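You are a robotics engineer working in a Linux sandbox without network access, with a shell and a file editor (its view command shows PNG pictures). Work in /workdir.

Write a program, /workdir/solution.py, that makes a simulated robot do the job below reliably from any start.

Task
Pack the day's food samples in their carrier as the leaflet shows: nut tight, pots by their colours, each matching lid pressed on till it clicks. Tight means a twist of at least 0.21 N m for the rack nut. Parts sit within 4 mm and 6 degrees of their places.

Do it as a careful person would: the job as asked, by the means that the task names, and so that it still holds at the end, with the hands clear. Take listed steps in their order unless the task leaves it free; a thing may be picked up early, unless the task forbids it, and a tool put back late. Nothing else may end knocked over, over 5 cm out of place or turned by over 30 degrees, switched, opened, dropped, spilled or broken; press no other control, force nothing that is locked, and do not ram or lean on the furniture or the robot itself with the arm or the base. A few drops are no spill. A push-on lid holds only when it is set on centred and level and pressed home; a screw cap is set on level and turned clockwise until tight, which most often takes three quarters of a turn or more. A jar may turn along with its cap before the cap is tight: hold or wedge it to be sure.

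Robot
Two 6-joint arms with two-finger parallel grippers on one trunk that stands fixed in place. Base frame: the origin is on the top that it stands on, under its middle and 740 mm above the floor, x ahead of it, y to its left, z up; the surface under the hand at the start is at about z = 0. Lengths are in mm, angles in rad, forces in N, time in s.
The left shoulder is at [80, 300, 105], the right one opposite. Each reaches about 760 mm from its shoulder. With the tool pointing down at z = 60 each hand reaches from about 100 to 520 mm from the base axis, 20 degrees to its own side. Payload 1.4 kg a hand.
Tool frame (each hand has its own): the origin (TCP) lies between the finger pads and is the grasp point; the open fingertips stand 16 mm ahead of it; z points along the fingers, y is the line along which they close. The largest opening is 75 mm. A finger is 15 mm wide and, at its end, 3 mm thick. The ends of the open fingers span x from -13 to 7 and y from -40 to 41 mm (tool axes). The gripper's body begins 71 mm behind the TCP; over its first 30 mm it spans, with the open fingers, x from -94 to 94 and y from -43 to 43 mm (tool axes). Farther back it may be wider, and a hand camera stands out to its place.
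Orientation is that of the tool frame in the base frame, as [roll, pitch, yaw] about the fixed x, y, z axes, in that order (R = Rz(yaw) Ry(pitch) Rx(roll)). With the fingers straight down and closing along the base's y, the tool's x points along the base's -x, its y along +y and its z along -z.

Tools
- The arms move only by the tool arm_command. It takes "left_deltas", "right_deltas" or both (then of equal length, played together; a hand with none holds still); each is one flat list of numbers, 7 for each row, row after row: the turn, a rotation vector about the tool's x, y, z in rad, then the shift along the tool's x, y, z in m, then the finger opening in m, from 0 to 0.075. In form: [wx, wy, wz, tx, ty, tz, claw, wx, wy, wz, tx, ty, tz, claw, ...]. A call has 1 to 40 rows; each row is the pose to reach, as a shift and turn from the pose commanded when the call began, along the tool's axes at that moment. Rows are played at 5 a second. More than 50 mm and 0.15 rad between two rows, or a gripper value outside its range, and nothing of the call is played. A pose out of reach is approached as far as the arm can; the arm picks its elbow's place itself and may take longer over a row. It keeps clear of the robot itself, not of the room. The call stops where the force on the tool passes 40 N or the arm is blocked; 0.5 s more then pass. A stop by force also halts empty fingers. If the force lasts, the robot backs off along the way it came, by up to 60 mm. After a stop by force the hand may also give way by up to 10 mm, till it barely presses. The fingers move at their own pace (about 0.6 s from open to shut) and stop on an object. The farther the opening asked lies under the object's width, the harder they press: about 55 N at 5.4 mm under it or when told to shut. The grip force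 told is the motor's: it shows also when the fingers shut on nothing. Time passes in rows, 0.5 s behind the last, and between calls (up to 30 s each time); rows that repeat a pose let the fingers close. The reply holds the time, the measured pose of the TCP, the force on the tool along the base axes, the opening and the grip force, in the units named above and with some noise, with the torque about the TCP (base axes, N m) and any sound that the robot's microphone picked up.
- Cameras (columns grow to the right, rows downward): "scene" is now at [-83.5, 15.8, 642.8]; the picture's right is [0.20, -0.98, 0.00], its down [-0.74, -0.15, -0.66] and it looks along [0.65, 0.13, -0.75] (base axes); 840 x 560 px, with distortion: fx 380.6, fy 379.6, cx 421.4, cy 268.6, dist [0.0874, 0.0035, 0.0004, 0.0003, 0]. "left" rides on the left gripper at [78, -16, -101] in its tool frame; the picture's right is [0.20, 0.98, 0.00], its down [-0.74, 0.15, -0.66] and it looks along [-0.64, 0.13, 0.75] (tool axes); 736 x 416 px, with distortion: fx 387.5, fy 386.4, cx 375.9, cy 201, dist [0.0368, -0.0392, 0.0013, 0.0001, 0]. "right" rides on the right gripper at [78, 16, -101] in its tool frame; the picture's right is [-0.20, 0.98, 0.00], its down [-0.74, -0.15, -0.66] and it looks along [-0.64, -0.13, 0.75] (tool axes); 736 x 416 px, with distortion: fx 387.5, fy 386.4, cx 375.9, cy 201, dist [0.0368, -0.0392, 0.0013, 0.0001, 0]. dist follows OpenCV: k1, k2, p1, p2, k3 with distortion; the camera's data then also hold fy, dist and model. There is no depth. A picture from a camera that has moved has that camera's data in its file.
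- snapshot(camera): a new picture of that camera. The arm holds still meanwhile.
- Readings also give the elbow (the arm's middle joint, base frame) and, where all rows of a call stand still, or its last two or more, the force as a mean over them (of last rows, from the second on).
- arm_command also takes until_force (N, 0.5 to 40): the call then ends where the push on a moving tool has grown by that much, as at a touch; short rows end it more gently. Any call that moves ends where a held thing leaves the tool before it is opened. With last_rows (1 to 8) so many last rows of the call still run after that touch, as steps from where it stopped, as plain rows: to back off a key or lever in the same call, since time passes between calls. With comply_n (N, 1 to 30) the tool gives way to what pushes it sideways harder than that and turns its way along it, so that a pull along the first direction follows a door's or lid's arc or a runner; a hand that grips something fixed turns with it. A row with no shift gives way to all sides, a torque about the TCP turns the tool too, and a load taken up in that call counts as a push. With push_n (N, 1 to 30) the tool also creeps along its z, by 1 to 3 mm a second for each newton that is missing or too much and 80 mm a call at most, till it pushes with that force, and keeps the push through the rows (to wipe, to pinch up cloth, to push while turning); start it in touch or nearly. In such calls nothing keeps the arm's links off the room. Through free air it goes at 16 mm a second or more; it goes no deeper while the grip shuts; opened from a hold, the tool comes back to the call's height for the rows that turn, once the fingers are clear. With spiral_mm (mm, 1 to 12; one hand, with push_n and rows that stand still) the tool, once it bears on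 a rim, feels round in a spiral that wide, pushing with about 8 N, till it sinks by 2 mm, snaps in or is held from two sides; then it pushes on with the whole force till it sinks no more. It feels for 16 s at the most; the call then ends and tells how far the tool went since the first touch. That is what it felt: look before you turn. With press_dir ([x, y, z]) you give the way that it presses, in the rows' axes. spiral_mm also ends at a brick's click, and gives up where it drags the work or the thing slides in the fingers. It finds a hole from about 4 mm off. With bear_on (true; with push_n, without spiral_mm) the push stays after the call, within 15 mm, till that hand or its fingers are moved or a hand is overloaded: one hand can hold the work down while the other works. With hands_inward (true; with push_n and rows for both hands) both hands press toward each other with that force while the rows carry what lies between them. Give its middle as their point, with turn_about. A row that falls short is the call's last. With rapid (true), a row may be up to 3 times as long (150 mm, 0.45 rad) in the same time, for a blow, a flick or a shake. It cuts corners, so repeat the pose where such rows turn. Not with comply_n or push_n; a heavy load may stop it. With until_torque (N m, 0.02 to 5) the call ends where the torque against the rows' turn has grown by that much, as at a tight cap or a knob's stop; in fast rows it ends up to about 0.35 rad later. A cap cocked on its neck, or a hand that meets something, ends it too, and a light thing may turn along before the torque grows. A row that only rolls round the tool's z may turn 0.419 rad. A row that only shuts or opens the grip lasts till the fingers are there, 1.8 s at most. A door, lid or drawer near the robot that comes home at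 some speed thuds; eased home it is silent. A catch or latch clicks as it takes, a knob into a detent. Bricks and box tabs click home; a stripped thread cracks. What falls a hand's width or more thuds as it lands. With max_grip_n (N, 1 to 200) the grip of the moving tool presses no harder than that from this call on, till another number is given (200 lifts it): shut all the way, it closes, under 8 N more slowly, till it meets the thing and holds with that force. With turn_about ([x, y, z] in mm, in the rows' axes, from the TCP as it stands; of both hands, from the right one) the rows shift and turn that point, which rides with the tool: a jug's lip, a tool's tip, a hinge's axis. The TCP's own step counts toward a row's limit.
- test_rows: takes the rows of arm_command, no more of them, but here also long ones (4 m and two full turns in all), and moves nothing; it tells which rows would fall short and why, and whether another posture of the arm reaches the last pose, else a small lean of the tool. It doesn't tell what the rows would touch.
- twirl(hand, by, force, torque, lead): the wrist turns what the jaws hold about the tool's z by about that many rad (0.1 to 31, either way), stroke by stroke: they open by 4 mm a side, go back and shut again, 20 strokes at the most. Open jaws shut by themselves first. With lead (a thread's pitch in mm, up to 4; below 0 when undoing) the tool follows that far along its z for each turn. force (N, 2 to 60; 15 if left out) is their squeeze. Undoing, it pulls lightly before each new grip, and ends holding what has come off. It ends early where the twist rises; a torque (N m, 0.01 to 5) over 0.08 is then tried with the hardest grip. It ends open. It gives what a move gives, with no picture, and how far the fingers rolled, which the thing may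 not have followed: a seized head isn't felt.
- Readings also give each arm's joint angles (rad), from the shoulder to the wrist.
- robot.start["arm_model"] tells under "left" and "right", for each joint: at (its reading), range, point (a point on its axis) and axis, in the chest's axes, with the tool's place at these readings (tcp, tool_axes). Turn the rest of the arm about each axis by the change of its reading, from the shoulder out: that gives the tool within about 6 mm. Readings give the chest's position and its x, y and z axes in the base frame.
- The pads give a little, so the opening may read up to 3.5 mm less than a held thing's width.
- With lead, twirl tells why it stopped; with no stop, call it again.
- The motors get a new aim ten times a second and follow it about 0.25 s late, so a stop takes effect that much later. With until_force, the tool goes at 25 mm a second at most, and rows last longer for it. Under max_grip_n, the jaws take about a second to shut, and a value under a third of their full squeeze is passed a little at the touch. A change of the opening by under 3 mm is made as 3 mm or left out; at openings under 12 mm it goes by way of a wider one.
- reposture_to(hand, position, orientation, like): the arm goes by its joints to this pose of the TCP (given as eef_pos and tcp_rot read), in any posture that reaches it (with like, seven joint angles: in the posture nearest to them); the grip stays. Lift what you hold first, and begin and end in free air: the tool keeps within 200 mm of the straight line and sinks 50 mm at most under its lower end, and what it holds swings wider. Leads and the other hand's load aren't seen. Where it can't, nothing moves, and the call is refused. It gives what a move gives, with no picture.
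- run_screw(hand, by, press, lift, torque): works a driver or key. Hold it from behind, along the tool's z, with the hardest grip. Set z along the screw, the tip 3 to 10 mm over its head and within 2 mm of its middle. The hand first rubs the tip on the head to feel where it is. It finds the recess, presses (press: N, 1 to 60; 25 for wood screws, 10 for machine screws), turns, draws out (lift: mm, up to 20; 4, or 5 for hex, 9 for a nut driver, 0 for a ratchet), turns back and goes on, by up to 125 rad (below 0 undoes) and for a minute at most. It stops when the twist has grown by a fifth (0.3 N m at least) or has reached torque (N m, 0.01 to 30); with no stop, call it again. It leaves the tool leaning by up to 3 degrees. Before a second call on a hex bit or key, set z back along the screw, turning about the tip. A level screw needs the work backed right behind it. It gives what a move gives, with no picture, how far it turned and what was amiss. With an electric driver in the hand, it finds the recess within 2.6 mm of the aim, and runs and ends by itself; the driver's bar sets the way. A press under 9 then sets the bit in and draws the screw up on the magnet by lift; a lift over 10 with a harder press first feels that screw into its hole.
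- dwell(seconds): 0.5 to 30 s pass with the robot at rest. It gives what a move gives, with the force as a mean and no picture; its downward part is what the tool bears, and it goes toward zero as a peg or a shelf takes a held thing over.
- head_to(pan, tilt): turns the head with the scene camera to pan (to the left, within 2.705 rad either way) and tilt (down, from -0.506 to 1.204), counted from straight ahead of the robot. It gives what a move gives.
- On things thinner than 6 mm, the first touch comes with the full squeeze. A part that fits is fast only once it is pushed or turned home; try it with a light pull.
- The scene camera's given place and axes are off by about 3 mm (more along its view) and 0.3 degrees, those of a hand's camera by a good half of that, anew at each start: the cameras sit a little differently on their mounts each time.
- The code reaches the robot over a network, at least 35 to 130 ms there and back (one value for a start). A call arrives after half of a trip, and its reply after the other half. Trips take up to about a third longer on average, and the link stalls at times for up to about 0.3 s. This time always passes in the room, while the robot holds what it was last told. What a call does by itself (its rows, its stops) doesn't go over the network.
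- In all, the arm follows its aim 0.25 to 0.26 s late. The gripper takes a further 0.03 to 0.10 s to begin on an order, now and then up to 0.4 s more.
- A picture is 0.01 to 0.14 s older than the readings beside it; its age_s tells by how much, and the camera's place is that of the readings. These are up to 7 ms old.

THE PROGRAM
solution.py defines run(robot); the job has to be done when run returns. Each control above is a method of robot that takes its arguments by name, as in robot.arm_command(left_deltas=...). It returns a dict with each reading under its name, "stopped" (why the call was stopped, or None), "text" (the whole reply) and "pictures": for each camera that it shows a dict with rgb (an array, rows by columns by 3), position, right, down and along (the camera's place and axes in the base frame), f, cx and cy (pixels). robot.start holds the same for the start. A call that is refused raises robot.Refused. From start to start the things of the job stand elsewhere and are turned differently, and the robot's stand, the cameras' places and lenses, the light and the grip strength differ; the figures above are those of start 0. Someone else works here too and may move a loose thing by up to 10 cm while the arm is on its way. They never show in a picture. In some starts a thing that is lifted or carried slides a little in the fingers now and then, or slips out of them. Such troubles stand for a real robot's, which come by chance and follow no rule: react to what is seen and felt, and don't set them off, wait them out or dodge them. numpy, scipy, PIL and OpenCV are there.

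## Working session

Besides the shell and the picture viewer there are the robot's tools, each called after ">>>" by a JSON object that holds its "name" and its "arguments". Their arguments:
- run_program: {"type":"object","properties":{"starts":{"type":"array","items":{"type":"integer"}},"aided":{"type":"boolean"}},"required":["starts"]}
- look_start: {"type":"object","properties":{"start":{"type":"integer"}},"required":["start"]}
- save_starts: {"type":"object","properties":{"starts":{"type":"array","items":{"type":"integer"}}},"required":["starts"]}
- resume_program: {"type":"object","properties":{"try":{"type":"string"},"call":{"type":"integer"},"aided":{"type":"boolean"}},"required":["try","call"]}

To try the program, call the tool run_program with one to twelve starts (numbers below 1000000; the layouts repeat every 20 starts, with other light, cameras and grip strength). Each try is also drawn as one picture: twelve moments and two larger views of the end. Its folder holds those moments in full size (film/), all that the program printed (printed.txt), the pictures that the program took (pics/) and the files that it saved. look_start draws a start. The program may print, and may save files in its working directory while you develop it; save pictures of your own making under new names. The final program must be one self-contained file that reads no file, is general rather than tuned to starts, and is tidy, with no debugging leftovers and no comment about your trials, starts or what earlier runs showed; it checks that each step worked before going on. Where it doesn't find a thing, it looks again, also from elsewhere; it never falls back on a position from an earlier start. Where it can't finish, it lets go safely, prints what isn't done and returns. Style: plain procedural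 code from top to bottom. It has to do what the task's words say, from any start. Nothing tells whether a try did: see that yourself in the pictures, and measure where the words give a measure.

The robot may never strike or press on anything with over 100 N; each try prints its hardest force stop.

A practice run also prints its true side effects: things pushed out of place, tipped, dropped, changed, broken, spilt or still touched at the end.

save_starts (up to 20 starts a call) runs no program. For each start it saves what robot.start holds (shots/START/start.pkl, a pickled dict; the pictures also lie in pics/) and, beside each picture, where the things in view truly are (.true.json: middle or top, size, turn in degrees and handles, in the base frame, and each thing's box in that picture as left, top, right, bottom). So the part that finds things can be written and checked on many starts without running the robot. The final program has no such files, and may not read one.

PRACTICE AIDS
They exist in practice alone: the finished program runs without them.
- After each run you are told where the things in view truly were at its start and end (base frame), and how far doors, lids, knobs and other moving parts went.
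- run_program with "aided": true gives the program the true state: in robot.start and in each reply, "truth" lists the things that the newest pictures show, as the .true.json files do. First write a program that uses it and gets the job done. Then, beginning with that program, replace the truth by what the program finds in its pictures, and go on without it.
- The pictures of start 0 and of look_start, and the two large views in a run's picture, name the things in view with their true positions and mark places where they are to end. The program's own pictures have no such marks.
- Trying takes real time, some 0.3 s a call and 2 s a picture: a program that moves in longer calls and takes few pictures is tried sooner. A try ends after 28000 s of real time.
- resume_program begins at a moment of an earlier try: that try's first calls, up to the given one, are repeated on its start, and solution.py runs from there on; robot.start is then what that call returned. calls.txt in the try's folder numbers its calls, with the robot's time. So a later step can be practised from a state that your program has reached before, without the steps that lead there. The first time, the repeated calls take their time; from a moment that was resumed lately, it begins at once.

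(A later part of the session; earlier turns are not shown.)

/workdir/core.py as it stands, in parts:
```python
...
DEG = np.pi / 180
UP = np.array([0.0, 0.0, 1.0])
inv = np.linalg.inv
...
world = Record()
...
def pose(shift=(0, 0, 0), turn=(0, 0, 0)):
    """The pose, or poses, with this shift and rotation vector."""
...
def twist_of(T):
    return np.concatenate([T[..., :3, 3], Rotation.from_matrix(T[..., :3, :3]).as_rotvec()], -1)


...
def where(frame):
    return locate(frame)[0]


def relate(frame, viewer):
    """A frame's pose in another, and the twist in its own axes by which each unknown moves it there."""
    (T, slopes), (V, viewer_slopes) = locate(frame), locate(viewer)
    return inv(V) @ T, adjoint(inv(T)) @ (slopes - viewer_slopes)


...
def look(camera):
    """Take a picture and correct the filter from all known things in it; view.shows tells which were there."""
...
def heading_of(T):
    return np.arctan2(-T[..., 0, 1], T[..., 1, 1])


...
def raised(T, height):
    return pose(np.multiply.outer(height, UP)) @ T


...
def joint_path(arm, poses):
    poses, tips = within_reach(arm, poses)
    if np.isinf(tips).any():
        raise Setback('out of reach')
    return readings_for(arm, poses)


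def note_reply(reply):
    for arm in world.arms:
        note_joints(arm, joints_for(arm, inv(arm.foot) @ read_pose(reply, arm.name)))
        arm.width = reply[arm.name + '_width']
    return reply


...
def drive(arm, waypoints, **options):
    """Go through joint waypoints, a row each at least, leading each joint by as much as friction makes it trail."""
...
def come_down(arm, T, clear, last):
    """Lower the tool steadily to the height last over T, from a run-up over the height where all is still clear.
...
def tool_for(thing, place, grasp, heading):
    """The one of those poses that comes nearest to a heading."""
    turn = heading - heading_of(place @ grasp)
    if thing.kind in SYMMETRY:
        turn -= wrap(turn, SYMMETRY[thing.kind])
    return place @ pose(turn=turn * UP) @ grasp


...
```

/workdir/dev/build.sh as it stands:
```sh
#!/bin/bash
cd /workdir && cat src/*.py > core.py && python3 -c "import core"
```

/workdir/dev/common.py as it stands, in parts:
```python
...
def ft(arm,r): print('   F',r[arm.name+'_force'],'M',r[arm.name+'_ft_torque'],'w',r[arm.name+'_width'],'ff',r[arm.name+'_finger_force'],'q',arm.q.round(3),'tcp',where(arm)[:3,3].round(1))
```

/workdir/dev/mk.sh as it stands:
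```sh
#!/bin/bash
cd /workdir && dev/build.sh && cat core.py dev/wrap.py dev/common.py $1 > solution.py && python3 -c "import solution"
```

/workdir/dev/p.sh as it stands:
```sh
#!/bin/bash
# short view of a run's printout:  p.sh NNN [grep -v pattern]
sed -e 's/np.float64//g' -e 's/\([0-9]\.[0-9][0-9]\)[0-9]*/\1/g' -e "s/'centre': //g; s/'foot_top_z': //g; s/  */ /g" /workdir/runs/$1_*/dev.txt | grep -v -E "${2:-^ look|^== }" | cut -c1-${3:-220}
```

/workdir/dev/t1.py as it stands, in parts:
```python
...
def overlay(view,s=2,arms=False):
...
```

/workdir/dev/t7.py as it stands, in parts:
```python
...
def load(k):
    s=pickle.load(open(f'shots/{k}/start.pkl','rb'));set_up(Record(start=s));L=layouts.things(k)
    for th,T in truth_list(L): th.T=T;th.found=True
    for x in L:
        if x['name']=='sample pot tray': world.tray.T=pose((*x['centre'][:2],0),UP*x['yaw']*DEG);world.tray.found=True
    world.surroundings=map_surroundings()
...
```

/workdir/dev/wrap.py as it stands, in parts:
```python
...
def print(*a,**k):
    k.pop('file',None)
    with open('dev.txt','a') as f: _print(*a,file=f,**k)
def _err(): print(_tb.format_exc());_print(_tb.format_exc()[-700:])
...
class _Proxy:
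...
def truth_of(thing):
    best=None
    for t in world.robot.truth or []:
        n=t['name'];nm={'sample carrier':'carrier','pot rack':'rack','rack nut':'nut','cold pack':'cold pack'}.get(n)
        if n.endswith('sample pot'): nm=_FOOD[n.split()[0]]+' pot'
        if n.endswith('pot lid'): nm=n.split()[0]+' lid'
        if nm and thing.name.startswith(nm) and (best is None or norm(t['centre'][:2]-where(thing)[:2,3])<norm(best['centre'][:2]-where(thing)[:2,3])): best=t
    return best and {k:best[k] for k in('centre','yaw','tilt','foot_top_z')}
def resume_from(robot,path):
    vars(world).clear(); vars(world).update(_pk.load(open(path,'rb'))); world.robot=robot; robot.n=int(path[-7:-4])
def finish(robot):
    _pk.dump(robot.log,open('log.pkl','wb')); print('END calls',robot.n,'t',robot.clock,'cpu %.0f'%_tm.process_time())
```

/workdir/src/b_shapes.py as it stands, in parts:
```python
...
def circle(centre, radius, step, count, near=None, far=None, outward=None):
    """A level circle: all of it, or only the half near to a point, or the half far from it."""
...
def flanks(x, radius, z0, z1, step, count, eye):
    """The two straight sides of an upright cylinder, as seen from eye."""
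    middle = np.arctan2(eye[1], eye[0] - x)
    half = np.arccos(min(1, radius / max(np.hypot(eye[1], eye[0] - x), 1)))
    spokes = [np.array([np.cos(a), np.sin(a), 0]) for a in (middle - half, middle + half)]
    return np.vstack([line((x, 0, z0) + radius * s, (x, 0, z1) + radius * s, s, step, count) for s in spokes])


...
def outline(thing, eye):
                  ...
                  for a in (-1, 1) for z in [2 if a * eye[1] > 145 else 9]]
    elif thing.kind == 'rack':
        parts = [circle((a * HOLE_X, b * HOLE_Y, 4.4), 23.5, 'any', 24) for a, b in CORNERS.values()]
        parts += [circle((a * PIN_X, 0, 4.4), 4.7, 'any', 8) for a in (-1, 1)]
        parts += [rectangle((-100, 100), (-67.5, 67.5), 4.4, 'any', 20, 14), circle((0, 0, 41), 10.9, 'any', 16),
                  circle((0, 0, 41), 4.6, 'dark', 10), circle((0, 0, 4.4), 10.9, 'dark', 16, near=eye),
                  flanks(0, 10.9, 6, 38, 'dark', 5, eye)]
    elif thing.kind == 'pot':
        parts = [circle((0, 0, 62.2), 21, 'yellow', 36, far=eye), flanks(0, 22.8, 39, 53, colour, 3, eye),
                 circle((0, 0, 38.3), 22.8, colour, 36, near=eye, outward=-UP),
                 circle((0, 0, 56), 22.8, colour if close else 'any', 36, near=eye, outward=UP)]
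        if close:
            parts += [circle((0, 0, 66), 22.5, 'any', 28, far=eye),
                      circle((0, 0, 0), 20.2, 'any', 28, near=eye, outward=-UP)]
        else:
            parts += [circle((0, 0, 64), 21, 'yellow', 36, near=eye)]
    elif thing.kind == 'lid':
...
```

```bash
cd /workdir && dev/p.sh 017 'zzz' 230
```

```text
PLAN red pot right open 62 lean 25 shift -1 pick r326 h -5 put r485 h -5 cost 1.3 tip 0 top 172
 look 220 right: rpot 0.93/0.6 1.4,0.1 | gpot 0.89/0.5 0.4,0.1 | blid 1.00/0.4 0.0,0.0 | glid 1.00/0.3 0.1,0.1 | ptray 1.00/0.4 0.5,0.1
 look 222 right: rpot 0.85/0.9 1.2,0.1 | gpot 0.68/0.7 0.0,0.0 | ptray 0.93/0.3 0.4,0.1
 rehearse at 38: track [0.3 1.1 2. ] miss [0.4 0.1 2.2] rot [ 0. -0.4 0.3] trim [-1. 0. -2. 1. 2. 4.]
 look 224 right: rpot 0.63/1.0 0.6,0.1 | gpot 0.80/0.9 0.1,0.0
 rehearse at 0: track [-0.4 -0.6 -0.7] miss [-0.3 -0.1 -1. ] rot [-0.1 -0.1 -0.3] trim [-1. 1. -7. 4. -3. -1.]
 gripped 44.4 [ 0.22 -0.18 0.91 0.19 -0.15 151.45]
== checkpoint 225 gripped t=730 cpu 5
 look 228 right: rpot 0.66/0.8 0.2,0.2 | nut 0.91/0.4 1.5,0.2
 look 230 right: rpot 0.65/0.8 0.0,0.0 | nut 0.90/0.3 0.8,0.1
 rehearse at 35: track [-1.8 -0.2 -3.8] miss [-1.5 0.6 -3.5] rot [-0.7 0.5 0.3] trim [ 1. -10. -1. -9. -0. 4.]
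 look 232 right: rpot 0.64/0.8 0.0,0.0 | nut 0.84/0.4 0.2,0.0
 rehearse at 28: track [-1.3 0.5 -3.3] miss [-1.2 0.5 -3.3] rot [-0.3 0.2 0.1] trim [ -1. -9. -15. -3. -1. 4.]
 look 234 right: rpot 0.64/0.8 0.0,0.0 | nut 1.00/0.3 0.2,0.1
 rehearse at 28: track [0.7 0.1 2.3] miss [0.5 0.2 2.3] rot [ 0.2 -0.1 -0. ] trim [-0. -8. -9. -5. 0. 3.]
 in hand [ -0.01 -0.03 0.98 0.3 0.09 151.52] {[315.0, 112.0, 95.0], 'yaw': -41.0, 'tilt': 1, [62.0, 129.0]} {[282.0, 60.0, 53.0], 'yaw': -82.0, 'tilt': 0, [0.0, 105.0]}
== checkpoint 234 over t=753 cpu 7
 left -0.12
 look 238 right: rpot 0.53/0.5 0.2,0.1 | nut 0.78/0.8 0.6,0.1
 ((0.50), (0.28), (0.00))
 look 242 right: rpot 0.82/0.6 1.0,0.2
 offset ((1.22), (0.66), (0.00)) {[315.0, 112.0, 65.0], 'yaw': -41.0, 'tilt': 0, [32.0, 98.0]} {[282.0, 60.0, 53.0], 'yaw': -82.0, 'tilt': 0, [0.0, 105.0]}
== checkpoint 242 placed t=768 cpu 8
PLAN green pot right open 62 lean 20 shift -1 pick r347 h -9 put r438 h 32 cost 1.3 tip 0 top 121
 look 244 right: gpot 0.82/0.6 0.5,0.1 | blid 0.98/0.8 0.0,0.0 | glid 0.98/1.0 0.1,0.0 | ptray 0.94/0.4 0.5,0.1
 look 246 right: gpot 0.80/0.8 0.8,0.1 | blid 1.00/0.7 0.1,0.0 | glid 0.97/1.0 0.1,0.0 | ptray 1.00/0.4 0.1,0.0
 rehearse at 38: track [ 3.6 -0.8 6.3] miss [ 3.8 -0.2 6. ] rot [ 0.6 -1.2 -0. ] trim [ 2. 1. -1. -0. 4. 3.]
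 look 248 right: gpot 0.77/0.9 0.7,0.0 | blid 0.97/0.6 0.1,0.0 | glid 0.98/1.0 0.1,0.0 | ptray 1.00/0.4 0.0,0.0
 rehearse at 38: track [-1.4 -0.1 -1.5] miss [-1.3 -0.7 -1.5] rot [-0.2 0.3 0. ] trim [ 2. 1. -5. -1. 3. 5.]
 look 250 right: gpot 0.71/1.0 0.5,0.0 | glid 1.00/0.8 0.2,0.0 | ptray 1.00/0.3 0.4,0.1
 rehearse at 0: track [1.9 0.1 1.4] miss [2.1 0.5 1. ] rot [ 0.1 -0.2 0.1] trim [ 2. -2. 4. -3. 3. 5.]
 look 252 right: gpot 0.68/1.0 0.2,0.1 | glid 1.00/0.8 0.1,0.0 | ptray 0.92/0.3 0.1,0.0
 rehearse at 0: track [-0.1 0.6 -0.3] miss [ 0. 0.7 -0.1] rot [ 0. -0.1 0. ] trim [ 1. -1. 2. -1. 3. 4.]
 gripped 44.0 [ -0.22 -0.48 0.1 0.35 -0.01 149.51]
== checkpoint 253 gripped t=800 cpu 13
 look 256 right: rpot 0.84/0.7 2.1,0.2 | gpot 0.76/0.9 0.2,0.4 | nut 0.85/0.5 0.6,0.0
 look 258 right: rpot 0.72/0.7 1.6,0.1 | gpot 0.73/0.8 0.1,0.1 | nut 0.79/0.8 0.2,0.0
 rehearse at 35: track [-1.6 0.3 -4.3] miss [-1.2 1.6 -4.7] rot [-1. -0.1 0.1] trim [-1. -8. -3. -4. -7. 2.]
 look 260 right: rpot 0.71/0.7 1.4,0.1 | gpot 0.69/0.9 0.1,0.1 | nut 0.80/0.8 0.2,0.0
 rehearse at 28: track [-0.5 1.4 1.7] miss [-0.4 0.2 1.7] rot [ 0.4 -0. 0.1] trim [ -3. -0. -10. 1. -2. 4.]
 in hand [ -0.43 -0.42 -0. 0.7 0.52 149.62] {[236.0, 100.0, 94.0], 'yaw': -5.0, 'tilt': 1, [61.0, 128.0]} {[282.0, 60.0, 53.0], 'yaw': -82.0, 'tilt': 0, [0.0, 105.0]}
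== checkpoint 260 over t=819 cpu 15
 left 0.13
 look 264 right: rpot 0.74/0.5 0.7,0.0 | gpot 0.73/0.7 0.0,0.0 | nut 0.76/0.8 0.2,0.0
 ((1.09), (0.39), (0.00))
 look 268 right: rpot 0.86/0.7 1.9,0.1 | gpot 0.59/0.7 1.7,0.3 | nut 0.86/0.3 0.2,0.0
 offset ((0.91), (0.11), (0.00)) {[237.0, 100.0, 65.0], 'yaw': -5.0, 'tilt': 0, [32.0, 98.0]} {[282.0, 60.0, 53.0], 'yaw': -82.0, 'tilt': 0, [0.0, 105.0]}
== checkpoint 268 placed t=834 cpu 17
PLAN blue pot right open 62 lean 15 shift -1 pick r232 h -1 put r419 h -42 cost 1.1 tip 0 top 130
 look 270 right: rack 0.90/0.4 0.9,0.1 | rpot 0.84/0.4 0.3,0.1 | bpot 0.73/0.6 0.4,0.0 | ypot 0.93/0.4 0.2,0.1 | rlid 0.94/0.6 0.1,0.0 | blid 1.00/1.0 0.1,0.0 | glid 0.97/1.0 0.1,0.0 | ylid 0.97/1.0 0.0,0.0 | nut 0.65/0.5 0.1,0.0 
 look 272 right: rack 0.87/0.3 1.1,0.2 | bpot 0.91/0.9 0.1,0.0 | ypot 0.93/0.6 0.2,0.1 | rlid 1.00/0.4 0.1,0.0 | blid 1.00/1.0 0.1,0.0 | glid 0.98/1.0 0.1,0.0 | ylid 0.98/0.9 0.0,0.0 | nut 0.71/0.3 0.1,0.0 | ptray 1.00/0.5 0.4,0.0
 rehearse at 38: track [ 1.3 -1.1 0.9] miss [ 1.6 -1.5 1.2] rot [ 0.1 -0.3 -0. ] trim [ 1. -0. -7. 3. 1. 10.]
 look 274 right: bpot 0.78/1.0 0.4,0.0 | ypot 0.89/0.7 0.4,0.1 | blid 1.00/0.8 0.3,0.0 | glid 0.98/0.7 0.1,0.0 | ylid 0.98/0.7 0.0,0.0 | ptray 0.83/0.5 1.2,0.0
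 rehearse at 0: track [1. 0.5 1. ] miss [1.2 0.8 0.8] rot [ 0. -0. -0.1] trim [ 0. -3. -1. 0. 1. 5.]
 gripped 44.0 [ -1.38 -0.34 -0.96 0.29 -0.1 120.24]
== checkpoint 275 gripped t=857 cpu 21
 look 277 right: rpot 0.89/0.6 0.7,0.1 | bpot 0.64/0.8 0.6,0.6 | rlid 1.00/0.4 0.9,0.1 | blid 1.00/1.0 0.1,0.0 | glid 1.00/0.7 0.1,0.0 | ptray 0.97/0.4 0.4,0.1
 look 279 right: rpot 0.91/0.6 0.4,0.0 | bpot 0.68/0.8 0.2,0.2 | rlid 0.96/0.4 0.7,0.1 | blid 1.00/1.0 0.1,0.0 | glid 1.00/0.6 0.1,0.0 | nut 0.90/0.3 0.2,0.0 | ptray 0.97/0.4 0.1,0.0
 rehearse at 35: track [-0.2 1.7 0.4] miss [-0.1 1.7 0.6] rot [-0.1 -0. 0.1] trim [-2. -1. -4. -0. -0. 1.]
 look 281 right: rpot 0.90/0.6 0.9,0.0 | bpot 0.72/0.8 0.1,0.0 | rlid 1.00/0.5 0.3,0.0 | blid 1.00/1.0 0.1,0.0 | glid 1.00/0.5 0.1,0.0 | nut 0.85/0.4 0.1,0.0 | ptray 1.00/0.4 0.0,0.0
 rehearse at 28: track [-0.6 -0.2 -4. ] miss [-0.6 0.6 -4. ] rot [-0.2 0.3 0.1] trim [ -0. -2. -19. 10. 3. 2.]
 look 283 right: rpot 0.92/0.6 0.2,0.0 | bpot 0.68/0.8 0.1,0.1 | rlid 1.00/0.4 0.1,0.0 | blid 1.00/1.0 0.1,0.0 | glid 1.00/0.5 0.0,0.0 | nut 0.95/0.3 0.1,0.0 | ptray 1.00/0.4 0.0,0.0
 rehearse at 28: track [ 0.9 -0.1 4.3] miss [1. 0.1 4.3] rot [ 0.4 -0.2 0. ] trim [ 1. 0. -9. 4. 5. 3.]
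 look 285 right: rpot 0.90/0.6 0.6,0.1 | bpot 0.69/0.8 0.0,0.0 | rlid 1.00/0.4 0.3,0.0 | blid 1.00/1.0 0.0,0.0 | glid 1.00/0.5 0.0,0.0 | nut 0.95/0.4 0.1,0.0 | ptray 0.97/0.4 0.0,0.0
 rehearse at 28: track [0.1 0.1 1. ] miss [-0.3 -0.2 0.7] rot [-0.3 -0.1 -0.1] trim [-1. -1. -4. -0. 2. 2.]
 in hand [ -1.7 -0.08 -1.22 0.84 0.49 121. ] {[328.0, 20.0, 94.0], 'yaw': -115.0, 'tilt': 1, [61.0, 127.0]} {[282.0, 60.0, 53.0], 'yaw': -82.0, 'tilt': 0, [0.0, 105.0]}
== checkpoint 285 over t=880 cpu 26
 left -0.11
 look 289 right: rpot 0.82/0.5 0.7,0.1 | bpot 0.61/0.7 0.0,0.0 | rlid 1.00/0.5 0.3,0.0 | blid 1.00/1.0 0.1,0.0 | glid 1.00/0.4 0.2,0.0 | nut 0.79/0.8 0.1,0.0 | ptray 0.97/0.4 0.1,0.0
 ((0.55), (-0.17), (0.00))
 look 293 right: rpot 0.85/0.5 0.7,0.0 | !!bpot 0.46/0.8 0.0,0.0 | rlid 1.00/0.3 0.4,0.1 | blid 1.00/1.0 0.0,0.0 | glid 1.00/0.6 0.1,0.0 | ptray 0.97/0.4 0.2,0.0
 offset ((0.73), (-0.14), (0.00)) {[328.0, 20.0, 65.0], 'yaw': -115.0, 'tilt': 0, [32.0, 98.0]} {[282.0, 60.0, 53.0], 'yaw': -82.0, 'tilt': 0, [0.0, 105.0]}
== checkpoint 293 placed t=895 cpu 28
PLAN yellow pot right open 62 lean 10 shift -0 pick r198 h -6 put r363 h -5 cost 0.5 tip 0 top 121
 look 295 right: ypot 0.77/0.8 0.6,0.1 | rlid 1.00/1.0 0.1,0.0 | glid 0.98/1.0 0.2,0.0 | ylid 0.97/0.6 0.0,0.0 | ptray 1.00/0.6 0.4,0.0
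 look 297 right: ypot 0.82/0.9 0.3,0.0 | rlid 0.98/1.0 0.2,0.0 | glid 0.98/1.0 0.1,0.0 | ylid 0.97/0.5 0.0,0.0 | ptray 1.00/0.6 0.2,0.0
 rehearse at 38: track [ 1.4 -0.2 0.4] miss [ 1.6 -0.3 0.2] rot [ 0.1 -0.1 0.1] trim [ 1. -5. 0. 1. 4. 6.]
 look 299 right: ypot 0.65/1.0 0.3,0.0 | rlid 1.00/0.8 0.3,0.0 | glid 1.00/1.0 0.2,0.0 | ptray 0.92/0.5 0.2,0.1
 rehearse at 0: track [-0.1 -0.6 -0.8] miss [ 0.1 -0.4 -0.8] rot [-0.2 0.1 0.1] trim [ 1. -7. -1. 3. -0. 5.]
 gripped 44.0 [ -0.14 0.33 0.64 0.07 -0.14 133.76]
== checkpoint 300 gripped t=916 cpu 31
 look 302 right: rack 0.90/0.3 0.5,0.1 | rpot 0.75/0.4 0.0,0.0 | gpot 0.89/0.6 0.2,0.2 | ypot 0.64/0.8 0.6,0.7 | blid 1.00/0.5 0.2,0.0
 look 304 right: rack 0.89/0.3 0.8,0.1 | rpot 0.70/0.4 0.1,0.0 | gpot 0.95/0.5 0.2,0.0 | ypot 0.64/0.8 0.1,0.1 | blid 1.00/0.4 0.0,0.0 | nut 0.81/0.3 0.0,0.0
 rehearse at 35: track [-1.5 1.2 1.6] miss [-1.5 1.8 1.8] rot [ 0.2 0. -0.2] trim [-0. 1. -7. 2. -2. -2.]
 look 306 right: rack 0.93/0.3 0.2,0.0 | rpot 0.81/0.4 0.1,0.0 | gpot 0.94/0.5 0.2,0.1 | ypot 0.64/0.8 0.1,0.0 | nut 0.83/0.5 0.0,0.0
 rehearse at 28: track [1.3 0.6 0.3] miss [1. 0.6 0.4] rot [0.1 0. 0.4] trim [-2. -4. 0. -1. -1. 3.]
 in hand [ -0.47 0.34 0.23 1.04 -0.28 133.69] {[249.0, 10.0, 93.0], 'yaw': -46.0, 'tilt': 1, [60.0, 127.0]} {[282.0, 60.0, 53.0], 'yaw': -82.0, 'tilt': 0, [0.0, 105.0]}
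== checkpoint 306 over t=933 cpu 34
 left -0.16
 look 310 right: rack 0.91/0.3 0.2,0.0 | gpot 0.64/0.3 0.1,0.1 | ypot 0.69/0.7 1.0,0.9 | nut 0.78/0.8 0.0,0.0
 ((0.55), (0.92), (0.01))
 look 314 right: rack 0.90/0.4 0.9,0.1 | rpot 0.68/0.7 0.1,0.0 | bpot 0.77/0.5 1.1,0.2 | gpot 0.94/0.5 0.1,0.0 | ypot 0.90/0.9 0.6,0.6 | blid 1.00/0.5 0.3,0.0 | nut 0.71/0.8 0.0,0.0
 offset ((0.34), (0.67), (0.00)) {[249.0, 9.0, 65.0], 'yaw': -46.0, 'tilt': 0, [32.0, 98.0]} {[282.0, 60.0, 53.0], 'yaw': -82.0, 'tilt': 0, [0.0, 105.0]}
== checkpoint 314 placed t=947 cpu 35
PLAN red lid left open 64 lean 15 shift -3 pick r508 h 4 put r315 h -1 cost 1.1 tip 0 top 127
 look 320 left: rlid 0.95/1.0 0.5,0.0 | blid 1.00/0.6 0.0,0.0 | glid 1.00/1.0 0.1,0.0 | ylid 1.00/0.7 0.2,0.0 | ptray 0.81/0.6 1.4,0.5
 look 322 left: rlid 0.92/1.0 0.7,0.1 | blid 1.00/0.6 0.2,0.0 | glid 0.98/1.0 0.1,0.0 | ylid 1.00/0.6 0.2,0.0 | ptray 0.82/0.5 0.2,0.1
 rehearse at 18: track [-0.2 -0. 8. ] miss [-0.4 0.6 8.4] rot [-0.6 -0.3 0.1] trim [-1. 15. -3. -2. -3. 1.]
 look 324 left: rlid 0.93/1.0 0.3,0.0 | blid 0.90/0.3 0.3,0.0 | glid 0.92/1.0 0.1,0.0 | ylid 1.00/0.3 0.1,0.0 | ptray 0.79/0.5 0.3,0.1
 rehearse at 0: track [-2.1 0.3 -1.2] miss [-2.5 0.1 -0.8] rot [ 0.6 0.4 -0.2] trim [ -2. 10. 3. -15. -4. -4.]
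 look 326 left: rlid 0.95/1.0 0.1,0.0 | blid 0.87/0.4 0.2,0.0 | glid 0.92/1.0 0.1,0.0 | ylid 1.00/0.3 0.1,0.0 | ptray 0.76/0.5 0.2,0.0
 rehearse at 0: track [-1.2 -0.4 -0.6] miss [-1.1 -0.5 -0.8] rot [0.4 0.2 0. ] trim [ -1. 8. 6. -21. -3. -2.]
 gripped 49.6 [ -1.66 0.54 0.81 -0.41 0.07 -150.06]
== checkpoint 327 gripped t=998 cpu 40
 look 329 left: rpot 0.88/0.4 1.3,0.2 | bpot 0.70/0.6 1.3,0.3 | ypot 1.00/0.5 0.8,0.4 | rlid 0.96/0.9 0.7,0.1 | blid 1.00/0.5 0.6,0.1 | glid 1.00/1.0 0.1,0.0 | ylid 1.00/0.8 0.1,0.0 | nut 0.82/0.8 0.1,0.0
 look 331 left: rpot 1.00/0.4 0.3,0.0 | bpot 0.77/0.5 0.1,0.1 | ypot 0.97/0.5 0.2,0.1 | rlid 0.94/0.9 0.1,0.1 | blid 1.00/0.3 0.1,0.0 | glid 1.00/1.0 0.1,0.0 | ylid 1.00/0.6 0.1,0.0 | nut 0.78/0.8 0.0,0.0
 rehearse at 22: track [ 2.9 1. -4.1] miss [ 2.7 1. -4.3] rot [ 0. -0.2 0.3] trim [-1. 1. -4. -1. 0. -0.]
 look 333 left: rpot 0.97/0.4 0.4,0.0 | bpot 0.89/0.5 0.2,0.1 | ypot 1.00/0.5 0.1,0.0 | rlid 0.96/0.8 0.1,0.0 | glid 1.00/1.0 0.0,0.0 | ylid 1.00/0.7 0.0,0.0 | nut 0.80/0.8 0.0,0.0
 rehearse at 15: track [1.2 0.3 1.5] miss [1. 0.6 1.4] rot [-0.2 -0.1 -0.1] trim [-3. 1. 1. -2. -3. -3.]
 look 335 left: rpot 1.00/0.4 0.2,0.0 | bpot 0.87/0.4 0.1,0.0 | ypot 0.98/0.5 0.0,0.0 | rlid 0.96/0.9 0.0,0.0 | glid 1.00/1.0 0.0,0.0 | ylid 1.00/0.7 0.0,0.0 | nut 0.72/0.8 0.0,0.0
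 rehearse at 15: track [-0.7 -0.8 -0.5] miss [-0.8 -0.7 -0.6] rot [0.2 0.1 0. ] trim [-0. 1. 0. -3. -1. -1.]
 in hand [ -2.06 0.01 1.39 -0.65 -0.09 -150.5 ]
 truth red lid {[314.0, 112.0, 111.0], 'yaw': -73.0, 'tilt': 0, [104.0, 117.0]} est [315.4 111.9 104.4] yaw 172.7
 truth red pot {[315.0, 112.0, 65.0], 'yaw': -41.0, 'tilt': 0, [32.0, 98.0]} est [316.4 111.8 32.1] yaw -155.9
== checkpoint 335 over t=1018 cpu 44
END calls 335 t 1018.4 cpu 44
```

```bash
cd /workdir && cat dev/t1.py dev/t8.py; ls runs/017_start0/pics/*.png | tail -22 | tr '\n' ' '; ls runs/017_start0/look* | tail -22 | tr '\n' ' '
```

```text
import sys; sys.path.insert(0,'.')
from core import *
import core,pickle,json,time
np.set_printoptions(precision=2,suppress=True,linewidth=200)
FOOD={'lentil':'red','omelette':'blue','salad':'green','custard':'yellow'}
def truth_list(things):
    out=[];k=0
    for t in things:
        n=t['name'];th=None
        if n=='sample carrier': th=world.carrier
        elif n=='cold pack': th=world.packs[k];k+=1
        elif n=='pot rack': th=world.rack
        elif n=='rack nut': th=world.nut
        elif n.endswith('sample pot'): th=world.pots[FOOD[n.split()[0]]]
        elif n.endswith('pot lid'): th=world.lids[n.split()[0]]
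        if th: out.append((th,pose((*t['centre'][:2],t['foot_top_z'][0]),(0,0,t['yaw']*DEG))))
    return out
def overlay(view,s=2,arms=False):
    im=cv2.resize(view.lens['rgb'],None,fx=s,fy=s,interpolation=cv2.INTER_CUBIC)
    def dot(q,c,r=18): cv2.circle(im,tuple(int(round(v)) for v in np.clip((q+.5)*s-.5,-9999,9999)*16),r,c,-1,cv2.LINE_AA,4)
    for th in world.things:
        if not th.found: continue
        T=relate(th,view.camera)[0];E,_=visible_outline(view,th,T)
        if len(E):
            u,n=project_edges(view,T,E);m,ex=nearest_edges(view,u,n,E[:,9],2)
            for q,ok in zip(u,ex&(abs(m)<.9)): dot(q,(0,255,0) if ok else (255,0,255))
    if arms:
        C=where(view.camera);g=np.mgrid[4:im.shape[1]//s:6,4:im.shape[0]//s:6].reshape(2,-1).T.astype(float);L=view.lens
        xy=cv2.undistortPoints(g[:,None],np.array([[L['f'],0,L['cx']],[0,L['fy'],L['cy']],[0,0,1]]),L['dist'])[:,0]
        for q in g[hidden(apply(C,np.c_[xy,np.ones(len(g))]*1500),C[:3,3],view.arms,2.5)]: dot(q,(255,0,0),14)
    return im
if __name__=='__main__':
  for k in map(int,sys.argv[1:]):
    s=pickle.load(open(f'shots/{k}/start.pkl','rb'));set_up(Record(start=s))
    if k==0: print(world.left.links,world.left.limits.T,world.left.q,world.right.limits.T,world.right.q,twist_of(inv(world.left.foot@chain(world.left,world.left.q)[6])@read_pose(s,'left')))
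    for th,T in truth_list(json.load(open(f'shots/{k}/pics/000_scene.true.json'))['things']):
        th.T=T;th.found=True;loosen(th,spread((.5,.5,.3),(.2,.2,.5)))
    ims=[]
    for cam in (world.scene,world.left.camera,world.right.camera):
        v=develop(cam,s['pictures'][cam.name])
        for th in world.things:
            t0=time.time();T,H=relate(th,cam);m=match(v,th,T,H@world.cov@H.T)
            if m is None: continue
            print(k,cam.name,th.name.ljust(12),'share %.2f n %d hits %.2f col %.2f t %.2f'%(m.share,m.count,m.hits,m.coloured,time.time()-t0),twist_of(inv(T)@m.T)/spread(1,1))
            if m.merit>.55 and m.share>.3: correct(th,cam,m.T,m.information,m.pull)
        cv2.imwrite(f'v/o_{cam.name}.png',overlay(v,2,True)[...,::-1])
import sys,glob; sys.path.insert(0,'dev')
from t1 import *
run=sys.argv[1];L=pickle.load(open(run+'/log.pkl','rb'));last=None
for n,name,k,r in L:
    if name!='snapshot': last=r;continue
    if last is None: continue
    st,cam,pic=pickle.load(open(run+'/look_%03d.pkl'%n,'rb'))
    if cam=='scene': continue
    vars(world).update(pickle.loads(st));arm=getattr(world,cam)
    M=inv(read_pose(last,cam))@camera_pose(pic)
    print(n,cam,M[:3,3],twist_of(inv(arm.mount)@M)[3:]*1e3, 'tcp shift',(camera_pose(pic)@inv(arm.mount)-read_pose(last,cam))[:3,3]@read_pose(last,cam)[:3,:3])
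print(arm.mount[:3,3],[k for k in L[1][3]],L[1][3]['text'][:600],last['left_eef_pos'],last['left_tcp_rot'],pic)
runs/017_start0/pics/327_right.png runs/017_start0/pics/329_right.png runs/017_start0/pics/331_right.png runs/017_start0/pics/334_right.png runs/017_start0/pics/338_right.png runs/017_start0/pics/342_right.png runs/017_start0/pics/344_right.png runs/017_start0/pics/346_right.png runs/017_start0/pics/348_right.png runs/017_start0/pics/351_right.png runs/017_start0/pics/354_right.png runs/017_start0/pics/356_right.png runs/017_start0/pics/360_right.png runs/017_start0/pics/364_right.png runs/017_start0/pics/371_left.png runs/017_start0/pics/373_left.png runs/017_start0/pics/375_left.png runs/017_start0/pics/377_left.png runs/017_start0/pics/380_left.png runs/017_start0/pics/382_left.png runs/017_start0/pics/384_left.png runs/017_start0/pics/386_left.png runs/017_start0/look_279.pkl runs/017_start0/look_281.pkl runs/017_start0/look_283.pkl runs/017_start0/look_285.pkl runs/017_start0/look_289.pkl runs/017_start0/look_293.pkl runs/017_start0/look_295.pkl runs/017_start0/look_297.pkl runs/017_start0/look_299.pkl runs/017_start0/look_302.pkl runs/017_start0/look_304.pkl runs/017_start0/look_306.pkl runs/017_start0/look_310.pkl runs/017_start0/look_314.pkl runs/017_start0/look_320.pkl runs/017_start0/look_322.pkl runs/017_start0/look_324.pkl runs/017_start0/look_326.pkl runs/017_start0/look_329.pkl runs/017_start0/look_331.pkl runs/017_start0/look_333.pkl runs/017_start0/look_335.pkl 
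```

View /workdir/runs/017_start0/film/11_1019s.png

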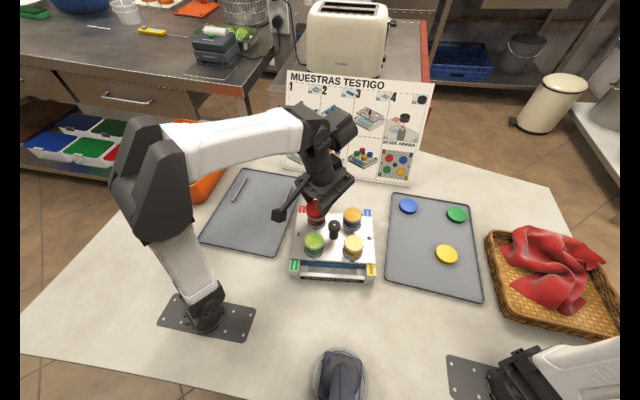

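```bash
cd /workdir && cat > dev/v.py <<'E'
"""v.py RUN call call ... : replay the look of these calls offline and draw the outlines -> v/m.png"""
import sys,glob; sys.path.insert(0,'/workdir/dev'); sys.path.insert(0,'/workdir')
from t1 import *
from PIL import Image
def rundir(run): return glob.glob('/workdir/runs/%s*'%run)[0]
def load_look(run,n):
    d=rundir(run);looks=sorted(glob.glob(d+'/look_*.pkl'),key=lambda f:int(f.split('_')[-1][:-4]));pics=sorted(glob.glob(d+'/pics/*.png'),key=lambda f:int(f.split('/')[-1].split('_')[0]))
    f=pics[len(pics)-len(looks)+looks.index(d+'/look_%03d.pkl'%n)]
    st,cam,pic=pickle.load(open(d+'/look_%03d.pkl'%n,'rb'));assert cam in f,f
    vars(world).clear();vars(world).update(pickle.loads(st));pic['rgb']=np.array(Image.open(f).convert('RGB'))
    world.robot=Record(snapshot=lambda camera:{'pictures':{cam:pic}})
    return world.scene if cam=='scene' else getattr(world,cam).camera
def sheet(ims,cols=2,out='/workdir/v/m.png'):
    h=max(i.shape[0] for i in ims);w=max(i.shape[1] for i in ims);W=np.zeros((h*((len(ims)+cols-1)//cols),w*min(cols,len(ims)),3),np.uint8)
    for k,i in enumerate(ims): W[k//cols*h:k//cols*h+i.shape[0],k%cols*w:k%cols*w+i.shape[1]]=i
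    cv2.imwrite(out,W[...,::-1])
if __name__=='__main__':
    ims=[];crop=None;args=sys.argv[2:]
    if args[0].startswith('c'): crop=list(map(int,args[0][1:].split(',')));args=args[1:]
    for n in map(int,args):
        v=look(load_look(sys.argv[1],n));print(n,{k:x for k,x in v.shows.items() if x is not None});im=overlay(v,2)
        im=im[2*crop[1]:2*crop[3],2*crop[0]:2*crop[2]].copy() if crop else cv2.resize(im,None,fx=.5,fy=.5,interpolation=cv2.INTER_AREA)
        cv2.putText(im,str(n),(4,16),0,.5,(255,0,255),1);ims.append(im)
    sheet(ims,3 if crop else 2)
E
python3 dev/v.py 017 c250,80,520,340 224 234 289 293 299 335
```

```text
224 {'red pot': True, 'green pot': True}
234 {'red pot': True, 'nut': True}
289 {'red pot': True, 'blue pot': True, 'red lid': True, 'blue lid': True, 'green lid': True, 'nut': True, 'pot tray': True}
293 {'red pot': True, 'blue pot': False, 'red lid': True, 'blue lid': True, 'green lid': True, 'pot tray': True}
299 {'yellow pot': True, 'red lid': True, 'green lid': True, 'pot tray': True}
335 {'red pot': True, 'blue pot': True, 'yellow pot': True, 'red lid': True, 'green lid': True, 'yellow lid': True, 'nut': True}
```

View /workdir/v/m.png

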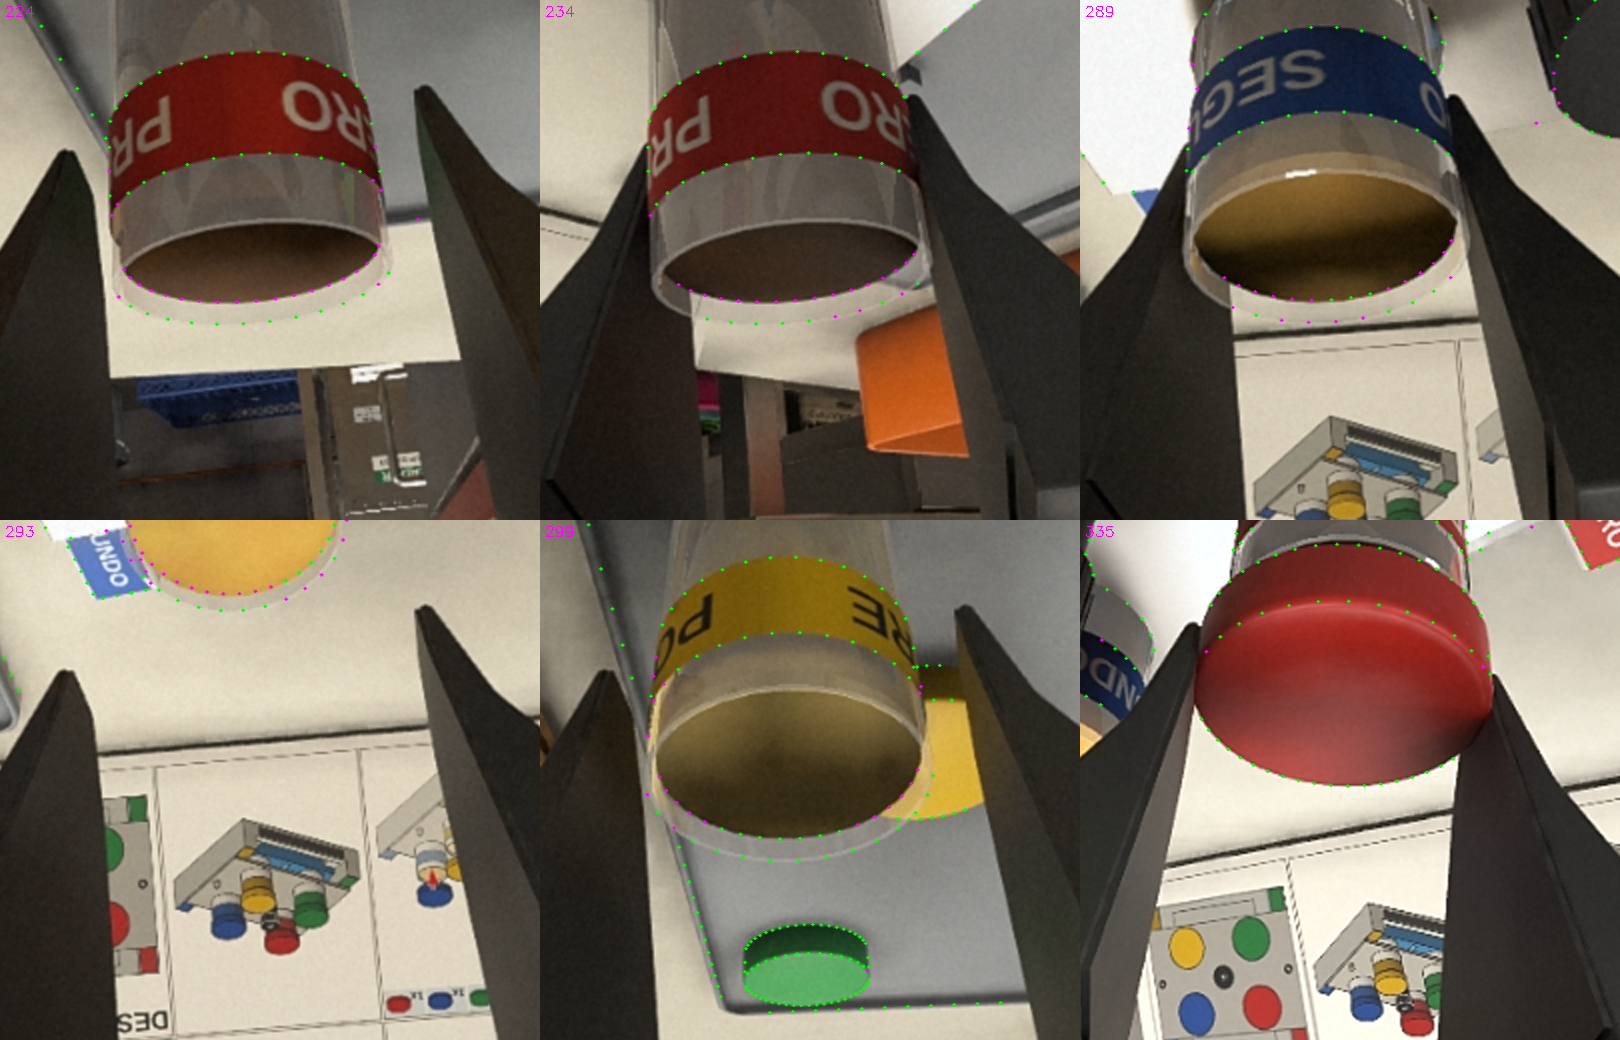

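```bash
cd /workdir && python3 - <<'E'
import re
s=open('src/b_shapes.py').read()
s=s.replace("parts = [circle((0, 0, 62.2), 21, 'yellow', 36, far=eye), flanks(0, 22.8, 39, 53, colour, 3, eye),","parts = [circle((0, 0, 62.2), 21, 'any' if close else 'yellow', 36, far=eye),\n                 flanks(0, 22.8, 39, 53, colour, 3, eye),")
open('src/b_shapes.py','w').write(s)
E
cat > dev/x9.py <<'E'
def run(robot):
    robot=_Proxy(robot)
    try:
        resume_from(robot,'/workdir/runs/017_start0/state_335.pkl')
        arm=world.left;th=arm.held;pot=world.pots['red']
        T=tool_for(th,where(pot)@pose((0,0,58)),inv(th.T),heading_of(where(arm)))
        def rep(r):
            ft(arm,r);look(arm.camera);print('   lid on pot',relate(th,pot)[0][:3,3].round(1),'in hand',th.T[:3,3].round(1),truth_of(th),[ (k,v) for k,v in r.items() if 'sound' in k])
        come_down(arm,T,15,6);rep(note_reply(robot.dwell(seconds=.5)))
        for h in (3,0,-3,-6,-9,-12,-15):
            rep(drive(arm,joint_path(arm,raised(T,[h+1.5,h]))))
    except Exception: _err()
    finish(robot)
E
dev/mk.sh dev/x9.py
```

```text
(no output)
```

>>> {"name": "resume_program", "arguments": {"try": "017_start0", "call": 335, "aided": true}}

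```text
start 0: the program ran to its end; ended at 1042 s after 17 calls; force stops 0; side effects: lentil lid is still touched; picture: runs/018_start0/film.png
truly, at the start (base frame, mm): sample carrier middle [282.0, 60.0, 53.0], turned -82.0 degrees; cold pack middle [253.0, 309.0, 15.0], turned -92.0 degrees; cold pack middle [325.0, 306.0, 15.0], turned -92.0 degrees; pot rack middle [441.0, 311.0, 33.0], turned 85.0 degrees; lentil sample pot middle [381.0, -260.0, 37.0], turned -92.0 degrees; omelette sample pot middle [254.0, -176.0, 37.0], turned -92.0 degrees; salad sample pot middle [384.0, -180.0, 37.0], turned -92.0 degrees; custard sample pot middle [251.0, -256.0, 37.0], turned -92.0 degrees; rack nut middle [237.0, -108.0, 11.0], turned -100.0 degrees; red pot lid middle [320.0, -138.0, 10.0], turned -92.0 degrees; blue pot lid middle [455.0, -133.0, 10.0], turned -92.0 degrees; green pot lid middle [451.0, -263.0, 10.0], turned -92.0 degrees; yellow pot lid middle [317.0, -223.0, 10.0], turned -92.0 degrees; cold pack tray middle [365.0, 305.0, 6.0], turned -92.0 degrees; sample pot tray middle [358.0, -189.0, 5.0], turned -92.0 degrees; red napkin middle [323.0, -445.0, 25.0], its own corners [[270.0, -353.0, 6.0], [270.0, -498.0, 7.0], [350.0, -537.0, 49.0], [384.0, -357.0, 6.0]], 35% lying open
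truly, at the end (base frame, mm): sample carrier middle [282.0, 60.0, 53.0], turned -82.0 degrees; cold pack middle [242.0, 55.0, 21.0], turned -82.0 degrees; cold pack middle [321.0, 66.0, 21.0], turned 98.0 degrees; pot rack middle [281.0, 61.0, 71.0], turned 98.0 degrees; lentil sample pot middle [316.0, 111.0, 65.0], turned -40.0 degrees; omelette sample pot middle [328.0, 22.0, 65.0], turned -114.0 degrees; salad sample pot middle [237.0, 100.0, 65.0], turned -5.0 degrees; custard sample pot middle [249.0, 9.0, 65.0], turned -46.0 degrees; rack nut middle [282.0, 60.0, 98.0], turned -126.0 degrees; red pot lid middle [316.0, 111.0, 98.0], turned -73.0 degrees; blue pot lid middle [455.0, -133.0, 10.0], turned -92.0 degrees; green pot lid middle [451.0, -263.0, 10.0], turned -92.0 degrees; yellow pot lid middle [317.0, -223.0, 10.0], turned -92.0 degrees; red napkin middle [323.0, -445.0, 25.0], its own corners [[270.0, -353.0, 6.0], [270.0, -498.0, 7.0], [350.0, -537.0, 49.0], [384.0, -357.0, 6.0]], 35% lying open; cane basket middle [295.0, -428.0, 20.0], turned -90.0 degrees; cold pack tray middle [365.0, 305.0, 6.0], turned -92.0 degrees
```

```bash
cd /workdir && dev/p.sh 018 '^ look' 230
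```

```text
 F [-1.4, 0.6, -0.6] M [-0.05, -0.03, -0.01] w 49.6 ff 27.4 q [-0.63 0.09 1.52 1.26 0.02 0. ] tcp [316.1 112.6 114.2]
 lid on pot [-0.2 0.2 64.6] in hand [ 3.8 0. 17.1] {[316.0, 112.0, 103.0], 'yaw': -74.0, 'tilt': 0, [97.0, 109.0]} []
 F [0.0, 0.3, -0.2] M [0.03, 0.05, 0.01] w 49.6 ff 27.7 q [-0.63 0.09 1.53 1.25 0.02 0. ] tcp [315.8 111.9 111.9]
 lid on pot [-0.4 0.2 62.3] in hand [ 3.8 0. 17.1] {[316.0, 112.0, 101.0], 'yaw': -73.0, 'tilt': 0, [95.0, 107.0]} []
 F [0.7, 0.3, 2.2] M [0.04, 0.06, -0.04] w 49.6 ff 27.4 q [-0.63 0.09 1.54 1.24 0.02 0. ] tcp [315.8 112.5 109.8]
 lid on pot [-0.2 -0.1 60.2] in hand [ 3.8 0. 17. ] {[316.0, 112.0, 98.0], 'yaw': -73.0, 'tilt': 0, [92.0, 105.0]} []
 F [1.7, -0.9, 5.2] M [0.06, 0.08, 0.0] w 49.6 ff 27.3 q [-0.63 0.09 1.54 1.24 0.02 0. ] tcp [316.3 112.6 109.5]
 lid on pot [-0.4 0.2 60. ] in hand [ 3.8 0. 17. ] {[316.0, 112.0, 98.0], 'yaw': -73.0, 'tilt': 0, [92.0, 104.0]} []
 F [3.1, -1.9, 7.6] M [0.08, 0.12, 0.03] w 49.6 ff 27.5 q [-0.63 0.09 1.54 1.23 0.02 0. ] tcp [316. 111.9 109.4]
 lid on pot [-0.5 0.8 60. ] in hand [ 3.8 0. 17. ] {[316.0, 112.0, 98.0], 'yaw': -73.0, 'tilt': 0, [92.0, 105.0]} []
 F [-0.9, -0.2, 7.7] M [0.06, 0.05, -0.02] w 49.6 ff 27.7 q [-0.63 0.07 1.56 1.22 0.02 0. ] tcp [316.2 112.1 109.2]
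 lid on pot [-0.6 0.9 59.8] in hand [ 3.8 0. 17. ] {[316.0, 111.0, 98.0], 'yaw': -73.0, 'tilt': 1, [92.0, 105.0]} []
 F [-0.1, -0.2, 9.8] M [0.07, 0.06, -0.02] w 49.6 ff 27.6 q [-0.63 0.07 1.56 1.22 0.02 0. ] tcp [316.6 112.2 109.3]
 lid on pot [-0.5 0.4 59.7] in hand [ 3.8 0. 17. ] {[316.0, 111.0, 98.0], 'yaw': -73.0, 'tilt': 0, [92.0, 104.0]} []
 F [-0.1, 0.7, 10.1] M [0.11, 0.01, 0.0] w 49.6 ff 27.1 q [-0.63 0.07 1.56 1.21 0.02 0. ] tcp [316.5 111.9 109. ]
 lid on pot [-0.5 0.8 59.6] in hand [ 3.8 0.1 17. ] {[316.0, 111.0, 98.0], 'yaw': -73.0, 'tilt': 0, [92.0, 104.0]} []
END calls 352 t 1042.1 cpu 9
```

```bash
cd /workdir && cat > dev/x9.py <<'E'
def run(robot):
    robot=_Proxy(robot)
    try:
        resume_from(robot,'/workdir/runs/017_start0/state_335.pkl')
        arm=world.left;th=arm.held;pot=world.pots['red']
        T=tool_for(th,where(pot)@pose((0,0,60)),inv(th.T),heading_of(where(arm)))
        def rep(r):
            ft(arm,r);look(arm.camera);print('   lid on pot',relate(th,pot)[0][:3,3].round(1),'in hand',th.T[:3,3].round(1),truth_of(th),truth_of(pot),[ (k,v) for k,v in r.items() if 'sound' in k],'tilt',(twist_of(where(arm)@inv(T))[3:]/DEG).round(1))
        come_down(arm,T,13,-2);rep(note_reply(robot.dwell(seconds=.5)))
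        for f in (12,18,24,30):
            down=(where(arm)[:3,:3].T@-UP).tolist()
            r=note_reply(robot.arm_command(left_deltas=[0,0,0,0,0,0,0]*10,push_n=f,press_dir=down));rep(r)
            if f==12: print(r['text'])
    except Exception: _err()
    finish(robot)
E
dev/mk.sh dev/x9.py
```

```text
(no output)
```

>>> {"name": "resume_program", "arguments": {"try": "017_start0", "call": 335, "aided": true}}

```text
start 0: the program ran to its end; ended at 1038 s after 11 calls; force stops 0; side effects: lentil lid is still touched; picture: runs/019_start0/film.png
truly, at the start (base frame, mm): sample carrier middle [282.0, 60.0, 53.0], turned -82.0 degrees; cold pack middle [253.0, 309.0, 15.0], turned -92.0 degrees; cold pack middle [325.0, 306.0, 15.0], turned -92.0 degrees; pot rack middle [441.0, 311.0, 33.0], turned 85.0 degrees; lentil sample pot middle [381.0, -260.0, 37.0], turned -92.0 degrees; omelette sample pot middle [254.0, -176.0, 37.0], turned -92.0 degrees; salad sample pot middle [384.0, -180.0, 37.0], turned -92.0 degrees; custard sample pot middle [251.0, -256.0, 37.0], turned -92.0 degrees; rack nut middle [237.0, -108.0, 11.0], turned -100.0 degrees; red pot lid middle [320.0, -138.0, 10.0], turned -92.0 degrees; blue pot lid middle [455.0, -133.0, 10.0], turned -92.0 degrees; green pot lid middle [451.0, -263.0, 10.0], turned -92.0 degrees; yellow pot lid middle [317.0, -223.0, 10.0], turned -92.0 degrees; cold pack tray middle [365.0, 305.0, 6.0], turned -92.0 degrees; sample pot tray middle [358.0, -189.0, 5.0], turned -92.0 degrees; red napkin middle [323.0, -445.0, 25.0], its own corners [[270.0, -353.0, 6.0], [270.0, -498.0, 7.0], [350.0, -537.0, 49.0], [384.0, -357.0, 6.0]], 35% lying open
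truly, at the end (base frame, mm): sample carrier middle [282.0, 60.0, 53.0], turned -82.0 degrees; cold pack middle [242.0, 55.0, 21.0], turned -82.0 degrees; cold pack middle [322.0, 66.0, 21.0], turned 98.0 degrees; pot rack middle [282.0, 61.0, 71.0], turned 98.0 degrees; lentil sample pot middle [316.0, 111.0, 65.0], turned -40.0 degrees; omelette sample pot middle [329.0, 22.0, 65.0], turned -114.0 degrees; salad sample pot middle [237.0, 100.0, 65.0], turned -5.0 degrees; custard sample pot middle [249.0, 9.0, 65.0], turned -46.0 degrees; rack nut middle [282.0, 60.0, 98.0], turned -126.0 degrees; red pot lid middle [316.0, 110.0, 97.0], turned -74.0 degrees; blue pot lid middle [455.0, -133.0, 10.0], turned -92.0 degrees; green pot lid middle [451.0, -263.0, 10.0], turned -92.0 degrees; yellow pot lid middle [317.0, -223.0, 10.0], turned -92.0 degrees; red napkin middle [323.0, -445.0, 25.0], its own corners [[270.0, -353.0, 6.0], [270.0, -498.0, 7.0], [350.0, -537.0, 49.0], [384.0, -357.0, 6.0]], 35% lying open; cane basket middle [295.0, -428.0, 20.0], turned -90.0 degrees; cold pack tray middle [365.0, 305.0, 6.0], turned -92.0 degrees
```

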